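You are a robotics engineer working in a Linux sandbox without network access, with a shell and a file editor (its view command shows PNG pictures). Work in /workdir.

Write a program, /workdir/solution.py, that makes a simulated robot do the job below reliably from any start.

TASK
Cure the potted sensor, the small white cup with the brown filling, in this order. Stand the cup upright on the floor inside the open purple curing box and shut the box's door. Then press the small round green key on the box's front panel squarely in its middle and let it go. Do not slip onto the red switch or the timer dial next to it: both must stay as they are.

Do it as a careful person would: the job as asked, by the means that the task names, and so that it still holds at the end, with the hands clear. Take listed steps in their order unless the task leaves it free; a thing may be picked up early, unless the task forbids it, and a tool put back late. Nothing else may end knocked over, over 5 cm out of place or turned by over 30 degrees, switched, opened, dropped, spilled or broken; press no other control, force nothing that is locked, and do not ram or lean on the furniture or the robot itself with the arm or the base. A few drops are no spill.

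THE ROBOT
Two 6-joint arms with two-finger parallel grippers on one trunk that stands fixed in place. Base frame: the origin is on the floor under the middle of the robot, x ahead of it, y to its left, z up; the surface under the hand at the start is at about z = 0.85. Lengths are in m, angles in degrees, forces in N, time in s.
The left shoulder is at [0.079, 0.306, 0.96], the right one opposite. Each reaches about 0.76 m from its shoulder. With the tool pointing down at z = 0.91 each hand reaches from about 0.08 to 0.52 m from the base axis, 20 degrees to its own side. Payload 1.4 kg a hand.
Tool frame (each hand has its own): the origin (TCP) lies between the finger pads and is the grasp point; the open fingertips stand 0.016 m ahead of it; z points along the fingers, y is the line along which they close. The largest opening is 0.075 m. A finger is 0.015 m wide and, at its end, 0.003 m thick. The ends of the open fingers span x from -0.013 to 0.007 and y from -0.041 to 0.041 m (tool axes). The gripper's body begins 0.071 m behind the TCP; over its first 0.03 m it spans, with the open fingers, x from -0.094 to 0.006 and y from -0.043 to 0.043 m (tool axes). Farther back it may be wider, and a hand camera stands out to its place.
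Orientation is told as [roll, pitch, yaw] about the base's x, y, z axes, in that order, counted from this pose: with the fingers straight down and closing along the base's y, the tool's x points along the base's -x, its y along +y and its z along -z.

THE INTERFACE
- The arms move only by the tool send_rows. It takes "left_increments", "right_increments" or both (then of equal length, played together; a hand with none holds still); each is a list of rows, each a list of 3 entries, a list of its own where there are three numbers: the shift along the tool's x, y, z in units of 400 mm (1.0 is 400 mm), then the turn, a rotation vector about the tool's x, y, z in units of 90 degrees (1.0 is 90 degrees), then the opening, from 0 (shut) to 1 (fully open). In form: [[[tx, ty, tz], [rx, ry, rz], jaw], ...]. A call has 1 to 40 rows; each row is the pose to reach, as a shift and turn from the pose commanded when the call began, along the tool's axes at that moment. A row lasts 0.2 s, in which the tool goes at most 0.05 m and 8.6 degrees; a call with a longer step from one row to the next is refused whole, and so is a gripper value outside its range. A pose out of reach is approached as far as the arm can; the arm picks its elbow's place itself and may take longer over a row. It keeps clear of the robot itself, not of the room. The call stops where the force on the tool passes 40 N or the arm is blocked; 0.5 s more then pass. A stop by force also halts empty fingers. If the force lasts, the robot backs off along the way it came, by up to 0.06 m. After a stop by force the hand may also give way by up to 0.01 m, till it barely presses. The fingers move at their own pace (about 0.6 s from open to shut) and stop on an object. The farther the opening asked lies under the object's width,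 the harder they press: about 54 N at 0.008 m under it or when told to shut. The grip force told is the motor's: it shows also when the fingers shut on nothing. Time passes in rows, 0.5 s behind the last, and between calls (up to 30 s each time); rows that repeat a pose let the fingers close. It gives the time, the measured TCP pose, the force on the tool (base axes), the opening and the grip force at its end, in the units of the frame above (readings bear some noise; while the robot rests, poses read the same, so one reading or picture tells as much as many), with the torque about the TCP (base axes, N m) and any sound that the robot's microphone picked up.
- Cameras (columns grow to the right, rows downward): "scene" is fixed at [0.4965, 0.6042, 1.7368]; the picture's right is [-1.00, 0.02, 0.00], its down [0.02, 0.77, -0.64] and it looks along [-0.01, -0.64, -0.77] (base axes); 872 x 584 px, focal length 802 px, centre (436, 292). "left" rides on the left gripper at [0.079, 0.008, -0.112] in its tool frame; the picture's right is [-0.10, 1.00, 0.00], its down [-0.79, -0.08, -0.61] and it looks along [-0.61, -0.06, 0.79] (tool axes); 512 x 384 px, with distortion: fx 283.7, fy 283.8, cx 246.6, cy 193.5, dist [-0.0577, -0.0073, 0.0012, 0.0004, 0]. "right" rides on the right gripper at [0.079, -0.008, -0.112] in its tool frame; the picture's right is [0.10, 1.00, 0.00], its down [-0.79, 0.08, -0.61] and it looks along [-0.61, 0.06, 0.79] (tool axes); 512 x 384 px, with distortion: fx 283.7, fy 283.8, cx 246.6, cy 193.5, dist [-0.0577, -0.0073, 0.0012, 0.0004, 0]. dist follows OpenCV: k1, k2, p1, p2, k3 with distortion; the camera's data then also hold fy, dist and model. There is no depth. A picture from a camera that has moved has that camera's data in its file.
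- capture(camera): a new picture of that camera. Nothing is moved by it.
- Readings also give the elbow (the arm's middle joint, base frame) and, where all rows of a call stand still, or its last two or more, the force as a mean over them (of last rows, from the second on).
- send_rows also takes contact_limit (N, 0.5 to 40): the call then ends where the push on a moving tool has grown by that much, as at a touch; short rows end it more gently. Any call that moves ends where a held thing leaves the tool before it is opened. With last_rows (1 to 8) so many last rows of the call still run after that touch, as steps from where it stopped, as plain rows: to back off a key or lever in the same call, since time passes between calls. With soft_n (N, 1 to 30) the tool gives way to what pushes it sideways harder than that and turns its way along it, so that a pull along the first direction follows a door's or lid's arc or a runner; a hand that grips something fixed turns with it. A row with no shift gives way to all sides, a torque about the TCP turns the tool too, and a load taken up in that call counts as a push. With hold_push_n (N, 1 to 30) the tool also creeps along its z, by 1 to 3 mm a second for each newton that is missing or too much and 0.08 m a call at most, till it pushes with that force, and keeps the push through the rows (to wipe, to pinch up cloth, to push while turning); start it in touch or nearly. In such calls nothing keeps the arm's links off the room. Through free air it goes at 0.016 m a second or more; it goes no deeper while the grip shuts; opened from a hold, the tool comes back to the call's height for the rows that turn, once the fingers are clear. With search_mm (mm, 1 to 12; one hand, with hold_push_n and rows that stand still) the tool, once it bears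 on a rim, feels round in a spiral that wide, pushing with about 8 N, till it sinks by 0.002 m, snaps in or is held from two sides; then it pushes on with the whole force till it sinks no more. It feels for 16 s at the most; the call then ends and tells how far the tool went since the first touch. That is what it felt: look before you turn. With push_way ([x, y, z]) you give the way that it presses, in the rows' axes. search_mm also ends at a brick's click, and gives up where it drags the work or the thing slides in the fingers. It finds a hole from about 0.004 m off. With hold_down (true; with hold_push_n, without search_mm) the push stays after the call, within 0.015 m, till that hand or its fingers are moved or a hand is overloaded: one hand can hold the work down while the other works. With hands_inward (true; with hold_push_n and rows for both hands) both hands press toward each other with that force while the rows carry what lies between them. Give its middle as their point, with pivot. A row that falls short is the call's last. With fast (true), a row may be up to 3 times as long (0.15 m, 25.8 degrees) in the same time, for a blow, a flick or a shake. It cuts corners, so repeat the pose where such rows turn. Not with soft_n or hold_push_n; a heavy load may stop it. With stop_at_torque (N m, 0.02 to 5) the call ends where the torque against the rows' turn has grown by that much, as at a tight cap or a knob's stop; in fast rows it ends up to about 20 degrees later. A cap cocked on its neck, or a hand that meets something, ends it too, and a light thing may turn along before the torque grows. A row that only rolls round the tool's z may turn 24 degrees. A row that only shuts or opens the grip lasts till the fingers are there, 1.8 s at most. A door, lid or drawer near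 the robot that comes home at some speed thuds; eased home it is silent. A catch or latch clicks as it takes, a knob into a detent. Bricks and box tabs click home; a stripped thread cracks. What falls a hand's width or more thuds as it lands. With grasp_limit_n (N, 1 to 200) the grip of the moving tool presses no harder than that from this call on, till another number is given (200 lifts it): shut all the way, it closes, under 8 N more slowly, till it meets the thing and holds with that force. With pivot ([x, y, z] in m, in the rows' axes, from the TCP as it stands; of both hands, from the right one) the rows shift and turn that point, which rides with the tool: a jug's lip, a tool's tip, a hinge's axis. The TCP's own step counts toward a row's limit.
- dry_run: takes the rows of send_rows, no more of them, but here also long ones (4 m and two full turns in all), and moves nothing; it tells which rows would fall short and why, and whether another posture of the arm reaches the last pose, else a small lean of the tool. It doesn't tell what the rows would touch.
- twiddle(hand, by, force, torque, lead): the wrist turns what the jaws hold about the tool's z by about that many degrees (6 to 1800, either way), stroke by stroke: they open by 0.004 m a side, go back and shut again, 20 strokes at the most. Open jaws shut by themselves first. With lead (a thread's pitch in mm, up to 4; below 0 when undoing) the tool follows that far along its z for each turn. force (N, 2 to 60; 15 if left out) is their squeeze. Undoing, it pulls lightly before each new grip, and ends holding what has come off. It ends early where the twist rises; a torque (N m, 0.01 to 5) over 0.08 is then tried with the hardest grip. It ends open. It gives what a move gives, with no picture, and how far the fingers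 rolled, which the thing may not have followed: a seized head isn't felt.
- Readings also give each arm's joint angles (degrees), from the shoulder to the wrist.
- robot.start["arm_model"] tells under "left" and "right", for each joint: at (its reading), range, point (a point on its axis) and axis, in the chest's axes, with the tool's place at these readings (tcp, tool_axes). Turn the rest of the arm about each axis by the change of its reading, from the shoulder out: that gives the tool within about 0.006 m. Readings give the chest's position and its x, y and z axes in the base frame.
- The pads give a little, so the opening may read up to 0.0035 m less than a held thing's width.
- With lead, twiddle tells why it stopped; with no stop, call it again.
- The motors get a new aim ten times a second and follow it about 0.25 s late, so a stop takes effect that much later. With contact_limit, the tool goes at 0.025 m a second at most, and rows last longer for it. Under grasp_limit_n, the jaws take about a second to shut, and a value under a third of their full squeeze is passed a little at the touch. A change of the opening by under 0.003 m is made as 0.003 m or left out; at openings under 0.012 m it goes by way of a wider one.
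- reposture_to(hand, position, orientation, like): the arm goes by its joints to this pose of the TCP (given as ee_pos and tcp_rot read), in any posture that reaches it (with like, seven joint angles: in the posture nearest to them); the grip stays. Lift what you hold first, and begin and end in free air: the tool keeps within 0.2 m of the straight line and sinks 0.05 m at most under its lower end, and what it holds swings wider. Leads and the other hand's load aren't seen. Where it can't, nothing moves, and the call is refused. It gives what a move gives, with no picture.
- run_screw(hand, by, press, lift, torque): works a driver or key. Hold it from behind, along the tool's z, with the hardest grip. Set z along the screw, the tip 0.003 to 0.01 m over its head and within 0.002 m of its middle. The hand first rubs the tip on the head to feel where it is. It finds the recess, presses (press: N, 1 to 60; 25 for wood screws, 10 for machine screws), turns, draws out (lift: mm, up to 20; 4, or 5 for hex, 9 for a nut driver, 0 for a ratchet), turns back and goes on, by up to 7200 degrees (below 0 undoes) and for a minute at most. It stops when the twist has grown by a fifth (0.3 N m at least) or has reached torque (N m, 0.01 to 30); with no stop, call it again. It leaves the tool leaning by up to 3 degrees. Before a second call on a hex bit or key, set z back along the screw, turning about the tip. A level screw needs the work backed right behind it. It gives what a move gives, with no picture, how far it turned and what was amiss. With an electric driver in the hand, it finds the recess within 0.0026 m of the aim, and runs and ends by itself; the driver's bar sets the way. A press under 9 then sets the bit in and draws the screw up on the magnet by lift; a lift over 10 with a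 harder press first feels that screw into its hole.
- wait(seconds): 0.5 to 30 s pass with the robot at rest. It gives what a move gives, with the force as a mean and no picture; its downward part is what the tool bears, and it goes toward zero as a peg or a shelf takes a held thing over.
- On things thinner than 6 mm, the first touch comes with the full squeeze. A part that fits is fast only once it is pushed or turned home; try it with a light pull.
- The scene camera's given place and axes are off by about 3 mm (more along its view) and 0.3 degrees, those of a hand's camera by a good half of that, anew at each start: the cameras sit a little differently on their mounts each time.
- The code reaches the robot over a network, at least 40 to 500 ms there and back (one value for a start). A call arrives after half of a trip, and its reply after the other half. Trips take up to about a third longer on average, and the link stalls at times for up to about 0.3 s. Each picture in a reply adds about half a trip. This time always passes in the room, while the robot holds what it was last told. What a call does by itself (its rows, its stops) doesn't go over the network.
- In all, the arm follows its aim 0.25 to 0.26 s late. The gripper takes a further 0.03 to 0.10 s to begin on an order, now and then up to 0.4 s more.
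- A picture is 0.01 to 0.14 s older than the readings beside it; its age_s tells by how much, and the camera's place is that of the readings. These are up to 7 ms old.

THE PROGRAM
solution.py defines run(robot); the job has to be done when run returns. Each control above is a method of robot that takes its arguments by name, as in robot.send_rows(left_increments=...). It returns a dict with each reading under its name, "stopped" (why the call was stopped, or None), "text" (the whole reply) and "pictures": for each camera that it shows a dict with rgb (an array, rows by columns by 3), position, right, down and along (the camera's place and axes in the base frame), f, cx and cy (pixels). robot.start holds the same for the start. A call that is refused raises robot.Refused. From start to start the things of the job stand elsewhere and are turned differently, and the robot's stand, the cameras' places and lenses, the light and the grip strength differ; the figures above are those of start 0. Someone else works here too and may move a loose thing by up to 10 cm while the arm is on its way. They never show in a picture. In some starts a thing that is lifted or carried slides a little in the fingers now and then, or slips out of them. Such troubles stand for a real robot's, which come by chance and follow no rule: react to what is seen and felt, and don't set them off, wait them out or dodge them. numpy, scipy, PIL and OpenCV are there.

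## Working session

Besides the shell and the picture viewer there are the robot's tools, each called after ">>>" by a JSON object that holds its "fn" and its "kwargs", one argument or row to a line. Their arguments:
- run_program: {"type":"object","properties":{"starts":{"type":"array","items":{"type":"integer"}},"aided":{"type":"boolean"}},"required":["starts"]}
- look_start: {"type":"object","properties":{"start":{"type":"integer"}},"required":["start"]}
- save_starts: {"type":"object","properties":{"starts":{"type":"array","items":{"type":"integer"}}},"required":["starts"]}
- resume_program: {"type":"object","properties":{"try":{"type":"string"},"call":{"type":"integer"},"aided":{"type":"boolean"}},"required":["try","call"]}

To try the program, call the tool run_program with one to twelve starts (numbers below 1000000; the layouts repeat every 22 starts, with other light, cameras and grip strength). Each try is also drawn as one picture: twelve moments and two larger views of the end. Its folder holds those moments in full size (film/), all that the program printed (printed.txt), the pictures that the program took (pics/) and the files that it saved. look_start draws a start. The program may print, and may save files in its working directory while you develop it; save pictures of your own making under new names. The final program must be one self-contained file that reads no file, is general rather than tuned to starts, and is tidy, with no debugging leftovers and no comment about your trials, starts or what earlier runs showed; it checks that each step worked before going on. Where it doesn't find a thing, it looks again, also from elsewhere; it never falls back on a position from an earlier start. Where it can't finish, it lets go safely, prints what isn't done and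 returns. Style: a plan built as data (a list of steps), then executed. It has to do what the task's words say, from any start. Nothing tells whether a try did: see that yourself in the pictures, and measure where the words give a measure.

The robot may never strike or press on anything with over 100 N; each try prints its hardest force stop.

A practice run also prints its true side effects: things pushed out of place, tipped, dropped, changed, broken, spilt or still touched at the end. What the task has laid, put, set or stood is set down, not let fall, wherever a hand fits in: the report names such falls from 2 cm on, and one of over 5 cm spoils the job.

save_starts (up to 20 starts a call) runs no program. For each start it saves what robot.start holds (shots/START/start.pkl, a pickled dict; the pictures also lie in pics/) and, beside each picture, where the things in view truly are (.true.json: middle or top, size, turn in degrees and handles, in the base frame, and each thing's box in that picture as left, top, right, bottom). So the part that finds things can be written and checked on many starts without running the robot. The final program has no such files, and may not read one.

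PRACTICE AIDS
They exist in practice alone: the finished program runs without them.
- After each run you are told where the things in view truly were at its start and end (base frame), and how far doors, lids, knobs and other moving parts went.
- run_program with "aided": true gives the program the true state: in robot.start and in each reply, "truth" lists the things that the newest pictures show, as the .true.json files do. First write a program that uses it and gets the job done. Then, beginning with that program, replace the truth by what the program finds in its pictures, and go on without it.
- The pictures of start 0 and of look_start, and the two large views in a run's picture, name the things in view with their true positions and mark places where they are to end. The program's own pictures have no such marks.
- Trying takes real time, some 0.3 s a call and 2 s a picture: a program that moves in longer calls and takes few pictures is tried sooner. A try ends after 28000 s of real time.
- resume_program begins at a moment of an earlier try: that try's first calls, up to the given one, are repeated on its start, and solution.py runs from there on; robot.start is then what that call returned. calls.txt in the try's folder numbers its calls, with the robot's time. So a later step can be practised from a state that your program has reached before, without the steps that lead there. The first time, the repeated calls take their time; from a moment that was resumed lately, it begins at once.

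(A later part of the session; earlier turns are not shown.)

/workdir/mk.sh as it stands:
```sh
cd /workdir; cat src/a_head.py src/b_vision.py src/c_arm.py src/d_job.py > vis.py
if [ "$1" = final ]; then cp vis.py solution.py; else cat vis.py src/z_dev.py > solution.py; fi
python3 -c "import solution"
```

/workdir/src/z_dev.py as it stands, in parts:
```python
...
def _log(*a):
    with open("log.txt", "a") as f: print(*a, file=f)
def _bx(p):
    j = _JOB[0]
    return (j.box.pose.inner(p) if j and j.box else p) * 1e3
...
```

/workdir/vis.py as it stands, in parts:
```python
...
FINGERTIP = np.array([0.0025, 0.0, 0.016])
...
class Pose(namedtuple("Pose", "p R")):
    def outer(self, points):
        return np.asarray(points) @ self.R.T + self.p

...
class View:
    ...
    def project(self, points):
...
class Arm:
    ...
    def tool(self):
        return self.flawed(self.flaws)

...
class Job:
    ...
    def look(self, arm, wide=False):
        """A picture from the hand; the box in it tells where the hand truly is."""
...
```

>>> {"fn": "run_program", "kwargs": {
  "starts": [6,47,48,49,50,51],
  "aided": true
}}

```text
start 6: the program ran to its end; ended at 216 s after 126 calls; force stops 0; side effects: none; picture: runs/013_start6/film.png
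truly, at the start (base frame, m): potted sensor cup middle [0.59, -0.399, 0.873], turned -118.0 degrees; curing box floor top [0.76, 0.018, 0.885], turned -90.0 degrees; curing box door middle [0.504, 0.143, 0.976], turned to 90.0 degrees (shut 0.0, open 110.0); curing box start key middle [0.63, -0.177, 0.912], slid to -0.0 (shut 0.0, open 0.003); curing box power switch middle [0.628, -0.13, 0.912], turned to 7.0 degrees (shut -7.0, open 7.0); curing box timer dial middle [0.619, -0.155, 0.978], turned to 20.0 degrees (shut -70.0, open 70.0); loaded board middle [0.48, 0.27, 0.851], turned -90.0 degrees; reflow oven start key middle [0.568, 0.43, 1.03], slid to -0.0 (shut 0.0, open 0.003); reflow oven profile dial middle [0.557, 0.51, 1.015], turned to -70.0 degrees (shut -70.0, open 70.0); vacuum chamber pump switch middle [0.586, -0.725, 0.91], turned to -7.0 degrees (shut -7.0, open 7.0); reflow oven drawer middle [0.621, 0.56, 0.909], slid to 0.0 (shut 0.0, open 0.23); lacquered board middle [0.47, -0.2, 0.856], turned -90.0 degrees; power boards drawer middle [0.638, -0.68, 0.665], slid to 0.0 (shut 0.0, open 0.425); vacuum chamber lid middle [0.718, -0.57, 0.97], turned to -0.0 degrees (shut 0.0, open 100.0)
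truly, at the end (base frame, m): curing box door middle [0.639, 0.022, 0.976], turned to 0.0 degrees (shut 0.0, open 110.0); curing box start key middle [0.63, -0.177, 0.912], slid to -0.0 (shut 0.0, open 0.003); curing box power switch middle [0.628, -0.13, 0.912], turned to 7.0 degrees (shut -7.0, open 7.0); curing box timer dial middle [0.619, -0.155, 0.978], turned to 20.0 degrees (shut -70.0, open 70.0); reflow oven profile dial middle [0.557, 0.51, 1.015], turned to -70.0 degrees (shut -70.0, open 70.0); reflow oven start key middle [0.568, 0.43, 1.03], slid to -0.0 (shut 0.0, open 0.003); loaded board middle [0.48, 0.27, 0.851], turned -90.0 degrees; lacquered board middle [0.47, -0.2, 0.856], turned -90.0 degrees
truly, parts that move: curing box door turns from 0 (shut) to 110 (open) degrees: 90 at the start, -0 to 90 on the way, 0 at the end; curing box start key slides from 0 (shut) to 3 (open) mm: -0 at the start, -0 to 3 on the way, -0 at the end; curing box power switch turns from -7 (shut) to 7 (open) degrees: 7 at the start, 7 to 7 on the way, 7 at the end; curing box timer dial turns from -70 (shut) to 70 (open) degrees: 20 at the start, 20 to 20 on the way, 20 at the end; reflow oven start key slides from 0 (shut) to 3 (open) mm: -0 at the start, -0 to -0 on the way, -0 at the end; reflow oven profile dial turns from -70 (shut) to 70 (open) degrees: -70 at the start, -70 to -70 on the way, -70 at the end; vacuum chamber pump switch turns from -7 (shut) to 7 (open) degrees: -7 at the start, -7 to -7 on the way, -7 at the end; reflow oven drawer slides from 0 (shut) to 230 (open) mm: 0 at the start, 0 to 0 on the way, 0 at the end
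Trouble: slip
The cup is in the shut box, and the start key was pressed.

start 47: the program ran to its end; ended at 214 s after 112 calls; force stops 0; side effects: none; picture: runs/013_start47/film.png
truly, at the start (base frame, m): potted sensor cup middle [0.615, -0.335, 0.873], turned 120.0 degrees; curing box floor top [0.76, 0.018, 0.885], turned -90.0 degrees; curing box door middle [0.504, 0.143, 0.976], turned to 90.0 degrees (shut 0.0, open 110.0); curing box start key middle [0.63, -0.177, 0.912], slid to -0.0 (shut 0.0, open 0.003); curing box power switch middle [0.628, -0.13, 0.912], turned to 7.0 degrees (shut -7.0, open 7.0); curing box timer dial middle [0.619, -0.155, 0.978], turned to 20.0 degrees (shut -70.0, open 70.0); loaded board middle [0.48, 0.27, 0.851], turned -90.0 degrees; lacquered board middle [0.47, -0.2, 0.856], turned -90.0 degrees; reflow oven start key middle [0.568, 0.43, 1.03], slid to -0.0 (shut 0.0, open 0.003); reflow oven profile dial middle [0.557, 0.51, 1.015], turned to -70.0 degrees (shut -70.0, open 70.0); reflow oven drawer middle [0.621, 0.56, 0.909], slid to 0.0 (shut 0.0, open 0.23); vacuum chamber lid middle [0.718, -0.57, 0.97], turned to -0.0 degrees (shut 0.0, open 100.0)
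truly, at the end (base frame, m): curing box door middle [0.639, 0.022, 0.976], turned to 0.0 degrees (shut 0.0, open 110.0); curing box start key middle [0.63, -0.177, 0.912], slid to -0.0 (shut 0.0, open 0.003); curing box power switch middle [0.628, -0.13, 0.912], turned to 7.0 degrees (shut -7.0, open 7.0); curing box timer dial middle [0.619, -0.155, 0.978], turned to 20.0 degrees (shut -70.0, open 70.0); reflow oven profile dial middle [0.557, 0.51, 1.015], turned to -70.0 degrees (shut -70.0, open 70.0); reflow oven start key middle [0.568, 0.43, 1.03], slid to -0.0 (shut 0.0, open 0.003); loaded board middle [0.48, 0.27, 0.851], turned -90.0 degrees; lacquered board middle [0.47, -0.2, 0.856], turned -90.0 degrees; reflow oven drawer middle [0.621, 0.56, 0.909], slid to 0.0 (shut 0.0, open 0.23)
truly, parts that move: curing box door turns from 0 (shut) to 110 (open) degrees: 90 at the start, 0 to 90 on the way, 0 at the end; curing box start key slides from 0 (shut) to 3 (open) mm: -0 at the start, -0 to 2.8 on the way, -0 at the end; curing box power switch turns from -7 (shut) to 7 (open) degrees: 7 at the start, 7 to 7 on the way, 7 at the end; curing box timer dial turns from -70 (shut) to 70 (open) degrees: 20 at the start, 20 to 20 on the way, 20 at the end; reflow oven start key slides from 0 (shut) to 3 (open) mm: -0 at the start, -0 to -0 on the way, -0 at the end; reflow oven profile dial turns from -70 (shut) to 70 (open) degrees: -70 at the start, -70 to -70 on the way, -70 at the end; reflow oven drawer slides from 0 (shut) to 230 (open) mm: 0 at the start, 0 to 0 on the way, 0 at the end; vacuum chamber lid turns from 0 (shut) to 100 (open) degrees: -0 at the start, -0 to -0 on the way, -0 at the end
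Trouble: slip
The cup is in the shut box, and the start key was pressed.

start 48: the program ran to its end; ended at 248 s after 139 calls; force stops 0; side effects: none; picture: runs/013_start48/film.png
truly, at the start (base frame, m): potted sensor cup middle [0.554, -0.35, 0.873], turned 169.0 degrees; curing box floor top [0.76, 0.018, 0.885], turned -90.0 degrees; curing box door middle [0.504, 0.143, 0.976], turned to 90.0 degrees (shut 0.0, open 110.0); curing box start key middle [0.63, -0.177, 0.912], slid to -0.0 (shut 0.0, open 0.003); curing box power switch middle [0.628, -0.13, 0.912], turned to 7.0 degrees (shut -7.0, open 7.0); curing box timer dial middle [0.619, -0.155, 0.978], turned to 20.0 degrees (shut -70.0, open 70.0); loaded board middle [0.48, 0.27, 0.851], turned -90.0 degrees; reflow oven start key middle [0.568, 0.43, 1.03], slid to -0.0 (shut 0.0, open 0.003); vacuum chamber pump switch middle [0.586, -0.725, 0.91], turned to -7.0 degrees (shut -7.0, open 7.0); reflow oven drawer middle [0.621, 0.56, 0.909], slid to 0.0 (shut 0.0, open 0.23); lacquered board middle [0.47, -0.2, 0.856], turned -90.0 degrees; power boards drawer middle [0.638, -0.68, 0.665], slid to 0.0 (shut 0.0, open 0.425); vacuum chamber lid middle [0.718, -0.57, 0.97], turned to -0.0 degrees (shut 0.0, open 100.0)
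truly, at the end (base frame, m): curing box door middle [0.639, 0.022, 0.976], turned to 0.0 degrees (shut 0.0, open 110.0); curing box start key middle [0.63, -0.177, 0.912], slid to -0.0 (shut 0.0, open 0.003); curing box power switch middle [0.628, -0.13, 0.912], turned to 7.0 degrees (shut -7.0, open 7.0); curing box timer dial middle [0.619, -0.155, 0.978], turned to 20.0 degrees (shut -70.0, open 70.0); reflow oven start key middle [0.568, 0.43, 1.03], slid to -0.0 (shut 0.0, open 0.003); loaded board middle [0.48, 0.27, 0.851], turned -90.0 degrees; lacquered board middle [0.47, -0.2, 0.856], turned -90.0 degrees
truly, parts that move: curing box door turns from 0 (shut) to 110 (open) degrees: 90 at the start, 0 to 90 on the way, 0 at the end; curing box start key slides from 0 (shut) to 3 (open) mm: -0 at the start, -0 to 3 on the way, -0 at the end; curing box power switch turns from -7 (shut) to 7 (open) degrees: 7 at the start, 7 to 7 on the way, 7 at the end; curing box timer dial turns from -70 (shut) to 70 (open) degrees: 20 at the start, 20 to 20 on the way, 20 at the end; reflow oven start key slides from 0 (shut) to 3 (open) mm: -0 at the start, -0 to -0 on the way, -0 at the end; vacuum chamber pump switch turns from -7 (shut) to 7 (open) degrees: -7 at the start, -7 to -7 on the way, -7 at the end; reflow oven drawer slides from 0 (shut) to 230 (open) mm: 0 at the start, 0 to 0 on the way, 0 at the end; power boards drawer slides from 0 (shut) to 425 (open) mm: 0 at the start, 0 to 0 on the way, 0 at the end
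Trouble: slip
The cup is in the shut box, and the start key was pressed.

start 49: the program ran to its end; ended at 226 s after 141 calls; force stops 0; side effects: none; picture: runs/013_start49/film.png
truly, at the start (base frame, m): potted sensor cup middle [0.5, -0.3, 0.873], turned -70.0 degrees; curing box floor top [0.71, 0.068, 0.885], turned -90.0 degrees; curing box door middle [0.454, 0.193, 0.976], turned to 90.0 degrees (shut 0.0, open 110.0); curing box start key middle [0.58, -0.127, 0.912], slid to -0.0 (shut 0.0, open 0.003); curing box power switch middle [0.578, -0.08, 0.912], turned to 7.0 degrees (shut -7.0, open 7.0); curing box timer dial middle [0.569, -0.105, 0.978], turned to 20.0 degrees (shut -70.0, open 70.0); loaded board middle [0.43, 0.32, 0.851], turned -90.0 degrees; vacuum chamber pump switch middle [0.536, -0.675, 0.91], turned to -7.0 degrees (shut -7.0, open 7.0); power boards drawer middle [0.588, -0.63, 0.665], slid to 0.0 (shut 0.0, open 0.425); vacuum chamber lid middle [0.668, -0.52, 0.97], turned to -0.0 degrees (shut 0.0, open 100.0); reflow oven drawer middle [0.571, 0.61, 0.909], slid to 0.0 (shut 0.0, open 0.23); vacuum chamber middle [0.661, -0.615, 0.944], turned -90.0 degrees; lacquered board middle [0.42, -0.15, 0.856], turned -90.0 degrees; reflow oven middle [0.7, 0.61, 0.99], turned -90.0 degrees
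truly, at the end (base frame, m): curing box door middle [0.589, 0.072, 0.976], turned to 0.0 degrees (shut 0.0, open 110.0); curing box start key middle [0.58, -0.127, 0.912], slid to -0.0 (shut 0.0, open 0.003); curing box power switch middle [0.578, -0.08, 0.912], turned to 7.0 degrees (shut -7.0, open 7.0); curing box timer dial middle [0.569, -0.105, 0.978], turned to 20.0 degrees (shut -70.0, open 70.0); reflow oven start key middle [0.518, 0.48, 1.03], slid to -0.0 (shut 0.0, open 0.003); loaded board middle [0.43, 0.32, 0.851], turned -90.0 degrees; reflow oven profile dial middle [0.507, 0.56, 1.015], turned to -70.0 degrees (shut -70.0, open 70.0); lacquered board middle [0.42, -0.15, 0.856], turned -90.0 degrees; vacuum chamber pump switch middle [0.536, -0.675, 0.91], turned to -7.0 degrees (shut -7.0, open 7.0); reflow oven drawer middle [0.571, 0.61, 0.909], slid to 0.0 (shut 0.0, open 0.23)
truly, parts that move: curing box door turns from 0 (shut) to 110 (open) degrees: 90 at the start, 0 to 90 on the way, 0 at the end; curing box start key slides from 0 (shut) to 3 (open) mm: -0 at the start, -0 to 3 on the way, -0 at the end; curing box power switch turns from -7 (shut) to 7 (open) degrees: 7 at the start, 7 to 7 on the way, 7 at the end; curing box timer dial turns from -70 (shut) to 70 (open) degrees: 20 at the start, 20 to 20 on the way, 20 at the end; vacuum chamber pump switch turns from -7 (shut) to 7 (open) degrees: -7 at the start, -7 to -7 on the way, -7 at the end; power boards drawer slides from 0 (shut) to 425 (open) mm: 0 at the start, 0 to 0 on the way, 0 at the end; vacuum chamber lid turns from 0 (shut) to 100 (open) degrees: -0 at the start, -0 to -0 on the way, -0 at the end; reflow oven drawer slides from 0 (shut) to 230 (open) mm: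 0 at the start, 0 to 0 on the way, 0 at the end
Trouble: slip
The cup is in the shut box, and the start key was pressed.

start 50: the program ran to its end; ended at 206 s after 99 calls; force stops 0; side effects: none; picture: runs/013_start50/film.png
truly, at the start (base frame, m): potted sensor cup middle [0.59, -0.399, 0.873], turned -118.0 degrees; curing box floor top [0.76, 0.018, 0.885], turned -90.0 degrees; curing box door middle [0.504, 0.143, 0.976], turned to 90.0 degrees (shut 0.0, open 110.0); curing box start key middle [0.63, -0.177, 0.912], slid to -0.0 (shut 0.0, open 0.003); curing box power switch middle [0.628, -0.13, 0.912], turned to 7.0 degrees (shut -7.0, open 7.0); curing box timer dial middle [0.619, -0.155, 0.978], turned to 20.0 degrees (shut -70.0, open 70.0); loaded board middle [0.48, 0.27, 0.851], turned -90.0 degrees; reflow oven start key middle [0.568, 0.43, 1.03], slid to -0.0 (shut 0.0, open 0.003); reflow oven profile dial middle [0.557, 0.51, 1.015], turned to -70.0 degrees (shut -70.0, open 70.0); vacuum chamber pump switch middle [0.586, -0.725, 0.91], turned to -7.0 degrees (shut -7.0, open 7.0); reflow oven drawer middle [0.621, 0.56, 0.909], slid to 0.0 (shut 0.0, open 0.23); lacquered board middle [0.47, -0.2, 0.856], turned -90.0 degrees; power boards drawer middle [0.638, -0.68, 0.665], slid to 0.0 (shut 0.0, open 0.425); vacuum chamber lid middle [0.718, -0.57, 0.97], turned to -0.0 degrees (shut 0.0, open 100.0)
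truly, at the end (base frame, m): curing box door middle [0.639, 0.022, 0.976], turned to 0.0 degrees (shut 0.0, open 110.0); curing box start key middle [0.63, -0.177, 0.912], slid to -0.0 (shut 0.0, open 0.003); curing box power switch middle [0.628, -0.13, 0.912], turned to 7.0 degrees (shut -7.0, open 7.0); curing box timer dial middle [0.619, -0.155, 0.978], turned to 20.0 degrees (shut -70.0, open 70.0); reflow oven profile dial middle [0.557, 0.51, 1.015], turned to -70.0 degrees (shut -70.0, open 70.0); reflow oven start key middle [0.568, 0.43, 1.03], slid to -0.0 (shut 0.0, open 0.003); loaded board middle [0.48, 0.27, 0.851], turned -90.0 degrees; lacquered board middle [0.47, -0.2, 0.856], turned -90.0 degrees
truly, parts that move: curing box door turns from 0 (shut) to 110 (open) degrees: 90 at the start, -0 to 90 on the way, 0 at the end; curing box start key slides from 0 (shut) to 3 (open) mm: -0 at the start, -0 to 3 on the way, -0 at the end; curing box power switch turns from -7 (shut) to 7 (open) degrees: 7 at the start, 7 to 7 on the way, 7 at the end; curing box timer dial turns from -70 (shut) to 70 (open) degrees: 20 at the start, 20 to 20 on the way, 20 at the end; reflow oven start key slides from 0 (shut) to 3 (open) mm: -0 at the start, -0 to -0 on the way, -0 at the end; reflow oven profile dial turns from -70 (shut) to 70 (open) degrees: -70 at the start, -70 to -70 on the way, -70 at the end; vacuum chamber pump switch turns from -7 (shut) to 7 (open) degrees: -7 at the start, -7 to -7 on the way, -7 at the end; reflow oven drawer slides from 0 (shut) to 230 (open) mm: 0 at the start, 0 to 0 on the way, 0 at the end
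Trouble: slip
The cup is in the shut box, and the start key was pressed.

start 51: the program ran to its end; ended at 249 s after 125 calls; force stops 0; side effects: none; picture: runs/013_start51/film.png
truly, at the start (base frame, m): potted sensor cup middle [0.465, -0.334, 0.873], turned 134.0 degrees; curing box door middle [0.504, 0.143, 0.976], turned to 90.0 degrees (shut 0.0, open 110.0); curing box start key middle [0.63, -0.177, 0.912], slid to -0.0 (shut 0.0, open 0.003); curing box power switch middle [0.628, -0.13, 0.912], turned to 7.0 degrees (shut -7.0, open 7.0); curing box timer dial middle [0.619, -0.155, 0.978], turned to 20.0 degrees (shut -70.0, open 70.0); loaded board middle [0.48, 0.27, 0.851], turned -90.0 degrees; vacuum chamber pump switch middle [0.586, -0.725, 0.91], turned to -7.0 degrees (shut -7.0, open 7.0); reflow oven drawer middle [0.621, 0.56, 0.909], slid to 0.0 (shut 0.0, open 0.23); lacquered board middle [0.47, -0.2, 0.856], turned -90.0 degrees; power boards drawer middle [0.638, -0.68, 0.665], slid to 0.0 (shut 0.0, open 0.425); vacuum chamber lid middle [0.718, -0.57, 0.97], turned to -0.0 degrees (shut 0.0, open 100.0)
truly, at the end (base frame, m): curing box door middle [0.639, 0.022, 0.976], turned to 0.0 degrees (shut 0.0, open 110.0); curing box start key middle [0.63, -0.177, 0.912], slid to -0.0 (shut 0.0, open 0.003); curing box power switch middle [0.628, -0.13, 0.912], turned to 7.0 degrees (shut -7.0, open 7.0); curing box timer dial middle [0.619, -0.155, 0.978], turned to 20.0 degrees (shut -70.0, open 70.0); lacquered board middle [0.47, -0.2, 0.856], turned -90.0 degrees
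truly, parts that move: curing box door turns from 0 (shut) to 110 (open) degrees: 90 at the start, 0 to 90 on the way, 0 at the end; curing box start key slides from 0 (shut) to 3 (open) mm: -0 at the start, -0 to 3 on the way, -0 at the end; curing box power switch turns from -7 (shut) to 7 (open) degrees: 7 at the start, 7 to 7 on the way, 7 at the end; curing box timer dial turns from -70 (shut) to 70 (open) degrees: 20 at the start, 20 to 20 on the way, 20 at the end; vacuum chamber pump switch turns from -7 (shut) to 7 (open) degrees: -7 at the start, -7 to -7 on the way, -7 at the end; reflow oven drawer slides from 0 (shut) to 230 (open) mm: 0 at the start, 0 to 0 on the way, 0 at the end; power boards drawer slides from 0 (shut) to 425 (open) mm: 0 at the start, 0 to 0 on the way, 0 at the end; vacuum chamber lid turns from 0 (shut) to 100 (open) degrees: -0 at the start, -0 to -0 on the way, -0 at the end
Trouble: the right arm was stopped: stopped in row 1 (right hand): the held thing left the tool; the commanded pose is now the measured one
The cup is in the shut box, and the start key was pressed.
```

```bash
cd /workdir && for d in runs/013_*; do echo $d $(grep "SLIP" $d/log.txt); grep -A400 -m1 "TROUBLE" $d/log.txt | grep -E "^[a-z]|TRUE" | awk '{ if ($1=="TRUE") {s=$0; sub(/.*TRUE cup/,"",s); sub(/door.*/,"",s); gsub(/ +/," ",s); if (s!=last) printf "%s", s; last=s} else if ($1!="watch_cup") printf " %s", $1}' | cut -c1-700; echo; done; grep -B12 -A14 TROUBLE runs/013_start51/log.txt | grep -v flaws | cut -c1-160
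```

```text
runs/013_start47 SLIP MODE 2 SLIPPED at [ -9.4 -485.9 82.1] 0.0
 recover let_go measure_door [ -26. -487. 45.5] tilt 0  sight_cup fetch_cup grasp [ -26. -487. 74.5] tilt 0  [ -87. -441. 72.5] tilt 0  [ -86. -438. 69.5] tilt 1  [ -80. -151. 69.5] tilt 1  set_down let_go sight_cup [ -87. -149. 45.5] tilt 0  load_cup plan_loading grasp [ -91. -171. 95.5] tilt 6  [ -22. -170. 93.5] tilt 7  [ 60. -173. 92.5] tilt 7  set_down let_go sight_cup [ 63. -173. 80.5] tilt 0  shut_door push_until_click measure_door press_key push_until_click

runs/013_start48 SLIP MODE 3 SLIPPED at [ -38.9 -160.5 91.8] 0.0
 recover let_go measure_door [ -24. -157. 45.5] tilt 0  sight_cup fetch_cup grasp [ -26. -156. 71.5] tilt 0  [ -85. -162. 72.5] tilt 1  [ -86. -160. 73.5] tilt 1  set_down let_go sight_cup [ -86. -160. 45.5] tilt 0  load_cup plan_loading grasp [ -92. -165. 92.5] tilt 3  [ -22. -158. 91.5] tilt 3  [ 65. -157. 94.5] tilt 5  set_down let_go sight_cup [ 70. -158. 80.5] tilt 0  shut_door push_until_click measure_door press_key push_until_click

runs/013_start49 SLIP MODE 1 SLIPPED at [ -88.8 -150.2 60.9] 0.0564
 recover [ -72. -151. 45.5] tilt 2  set_down let_go measure_door [ -64. -143. 45.5] tilt 0  sight_cup fetch_cup grasp [ -64. -148. 69.5] tilt 1  [ -85. -150. 71.5] tilt 0  [ -88. -150. 67.5] tilt 0  set_down let_go sight_cup [ -87. -149. 45.5] tilt 0  load_cup plan_loading grasp [ -90. -155. 93.5] tilt 3  [ -19. -151. 94.5] tilt 4  [ 66. -150. 92.5] tilt 3  set_down let_go sight_cup [ 68. -151. 80.5] tilt 0  shut_door push_until_click measure_door press_key push_until_click

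runs/013_start50 SLIP MODE 4 SLIPPED at [ 62. -160.6 94.6] 0.058
 recover set_down let_go measure_door [ 73. -158. 80.5] tilt 0  sight_cup shut_door push_until_click measure_door press_key push_until_click

runs/013_start51 SLIP MODE 0
 recover let_go measure_door [-107. -450. 45.5] tilt 0  sight_cup fetch_cup grasp [-108. -450. 69.5] tilt 1  [ -83. -441. 69.5] tilt 0  [ -85. -440. 74.5] tilt 0  [ -88. -172. 69.5] tilt 1  set_down let_go sight_cup [ -87. -169. 45.5] tilt 0  load_cup plan_loading grasp [ -91. -175. 93.5] tilt 7  [ -23. -170. 90.5] tilt 6  [ 61. -169. 94.5] tilt 6  set_down let_go sight_cup [ 57. -172. 80.5] tilt 0  nudge_cup sight_cup [ 83. -163. 80.5] tilt 0  shut_door push_until_click measure_door press_key push_until_click

runs/013_start6 SLIP MODE 5 SLIPPED at [ 33.3 -160.2 95.4] 0.0566
 recover [ -86. -162. 81.5] tilt 0  set_down let_go measure_door [ -79. -156. 45.5] tilt 0  sight_cup load_cup plan_loading grasp [ -91. -164. 89.5] tilt 3  [ -22. -159. 94.5] tilt 4  [ 66. -161. 92.5] tilt 4  set_down let_go sight_cup [ 70. -160. 80.5] tilt 0  shut_door push_until_click measure_door press_key push_until_click

  fit 9  Cup 103 0.97 at [-168.6 -483.5   44.9] moved [ 1.2 -1.8  1.1] lean 0.5 doubt [0.9 0.2 0.6 0.6 0.5]
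  r - 10 to [-168.6 -483.5   37.9] err [0.7 1.8 2.6] 0.6 F [-2.1  0.6 -0.4] o 75.1 bend 111 
  r - 1 to [-168.6 -483.5   37.9] err [0.3 0.9 1.1] 0.3 F [-2.9 -0.4  1.4] o 75.1 bend 111 
  r - 6 to [-168.5 -482.3   65.2] err [-4.3  0.4 -5.7] 1.1 F [ 0.  -0.5 -2.7] o 56.1 bend 108 
  r - 1 to [-168.5 -482.3   65.2] err [-0.  -1.4 -0.6] 0.3 F [ 0.8  1.3 -2.4] o 56.1 bend 107 
watch_cup t=58
     TRUE cup [-167.  -482.    70.5] tilt 0 door 90.0
  fit 10  Box 233 0.85 shift [-1.7  0.8 -1.1] rot [0.  0.1 0.2] door 90.3 doubt [1.1 0.6 0.8 0.1 0.2 0.1 0.7]
  fit 10  Cup 41 0.89 at [-171.8 -482.3   70.4] moved [-1.5  1.6  1. ] lean 1.6 doubt [0.6 0.4 0.2 0.7 0.4]
   held [-3.6  0.5 -6.2] lean 1.6
TROUBLE the right arm was stopped: stopped in row 1 (right hand): the held thing left the tool; the commanded pose is now the measured one
  r - 8 to [ -85.1 -440.9   64.7] err [-11.9 -10.5  -0.8] 0.9 F [ 3.1 -0.1  0.5] o 34.7 bend 90 
recover t=65
let_go t=66
  r - 6 to [-121.4 -449.    88.7] err [ 1.8 -1.4 -0.9] 0.2 F [ 6.5 -0.9 -0.4] o 74.8 bend 93 
  r - 6 to [-139.3 -447.1  106.1] err [-1.2  0.6 -0.5] 0.3 F [ 2.9 -1.  -0.9] o 74.8 bend 96 
measure_door t=72
     TRUE cup [-107.  -450.    45.5] tilt 0 door 90.0
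  fit 11 scene Box 649 0.78 p [633.7 138.2 848.3] yaw 0.4 door 90.4
sight_cup t=72
  r - 6 to [-173.2 -448.6  140. ] err [-1.  -0.1 -0.8] 0.4 F [-4.1  1.2 -2.1] o 74.8 bend 75 
     TRUE cup [-107.  -450.    45.5] tilt 0 door 90.0
  fit 12  Box 256 0.97 shift [ 4.7  1.9 -0.4] rot [-0.1 -0.1  0. ] door 90.4 doubt [0.9 0.6 0.9 0.2 0.2 0.1 0.7]
  fit 12  Cup 105 0.99 at [-108.1 -447.9   43.8] moved [ 2.7  0.2 -1.2] lean 0.4 doubt [1.1 0.3 1.1 0.8 0.7]
```

```bash
cd /workdir && grep -h "heard" runs/01[0-3]_*/log.txt | awk '{$NF="";print}' | sort | uniq -c; for d in runs/012_* runs/013_*; do echo $d $(grep -A12 "^push_until" $d/log.txt | grep " T " | sed 's/.*F \[ *\([-0-9.]*\) .*/\1/' | tr '\n' ' ') $(grep -E "key|change" $d/log.txt | grep -v press_key | tr -s ' ' | tr '\n' ' '); done
cat >> src/z_dev.py <<'E'
_puc = Job.push_until_click
def _dpuc(self, arm, pose, way, step, most, hardest):
    _puc(self, arm, pose, way, step, most, hardest)
    if step < 0.0025:
        v = self.look(arm); tip = arm.tool.outer(FINGERTIP); _log("   PRESSED tip", _bx(tip), "placed", v.placed)
        u = v.project(tip).astype(int)
        cv2.imwrite("press.png", cv2.resize((255 * (v.rgb / 255) ** 0.7).astype(np.uint8)[max(u[1] - 50, 0):u[1] + 50, u[0] - 50:u[0] + 50, ::-1], None, fx=4, fy=4, interpolation=cv2.INTER_CUBIC))
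Job.push_until_click = _dpuc
E
sh mk.sh
```

```text
     46 heard click call 
runs/012_start18 -7.2 -8.5 -5.3 -5.8 -6.4 -9. key [ -6. -326.8 62. ] display 0.12 0.243 change 0.156
runs/012_start20 -0.7 -6.2 -5.3 -4.7 -5.6 -8.3 key [ -6. -326.9 61.8] display 0.04 0.253 change 0.163
runs/012_start40 -4. -5.1 -5.6 -4. key [ -6. -326.9 61.9] display 0.08 0.254 change 0.155
runs/012_start41 -5.7 -1.6 -4.2 -4.5 -8. key [ -6. -326.8 61.8] display 0.04 0.254 change 0.144
runs/012_start42 -6.8 -6. -2. -5. -5.9 -11.1 key [ -6. -326.9 61.8] display 0.05 0.252 change 0.174
runs/012_start43 -3.4 -4.2 -4.6 -5.6 -8.1 key [ -6. -326.9 61.9] display 0.04 0.252 change 0.184
runs/012_start44 -7.3 -3.2 -2.2 -6.6 -7.7 -10.3 key [ -6. -326.9 61.9] display 0.01 0.255 change 0.170
runs/012_start45 -6.2 -3.7 -3.6 -5.3 -5.5 -8.4 key [ -6. -326.8 61.8] display 0.06 0.271 change 0.165
runs/012_start46 -10.4 -10.7 -1.5 -6. -8.4 -12.1 key [ -6. -326.8 61.9] display 0.04 0.231 change 0.165
runs/012_start6
runs/013_start47 -10.1 -3.5 -4. -5.3 -6.3 -9.5 key [ -6. -326.9 61.9] display 0.06 0.248 change 0.185
runs/013_start48 -1.3 -4.6 -2.2 -6.2 -9.3 -7.6 -9.7 key [ -6. -326.9 61.9] display 0.08 0.269 change 0.172
runs/013_start49 -4.4 -6.5 -3.1 -6.4 -8.4 key [ -6. -327. 61.8] display 0.04 0.254 change 0.150
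runs/013_start50 -6.5 -10.8 -4.9 -4.9 -5.7 -8.7 key [ -6. -326.8 62. ] display 0.07 0.286 change 0.161
runs/013_start51 -7.1 -7.4 -8.5 key [ -6. -327.1 61.9] display 0.07 0.268 change 0.179
runs/013_start6 -7.1 -5.3 -6.4 -5.6 -9.6 key [ -6. -326.9 61.9] display 0.04 0.253 change 0.179
```

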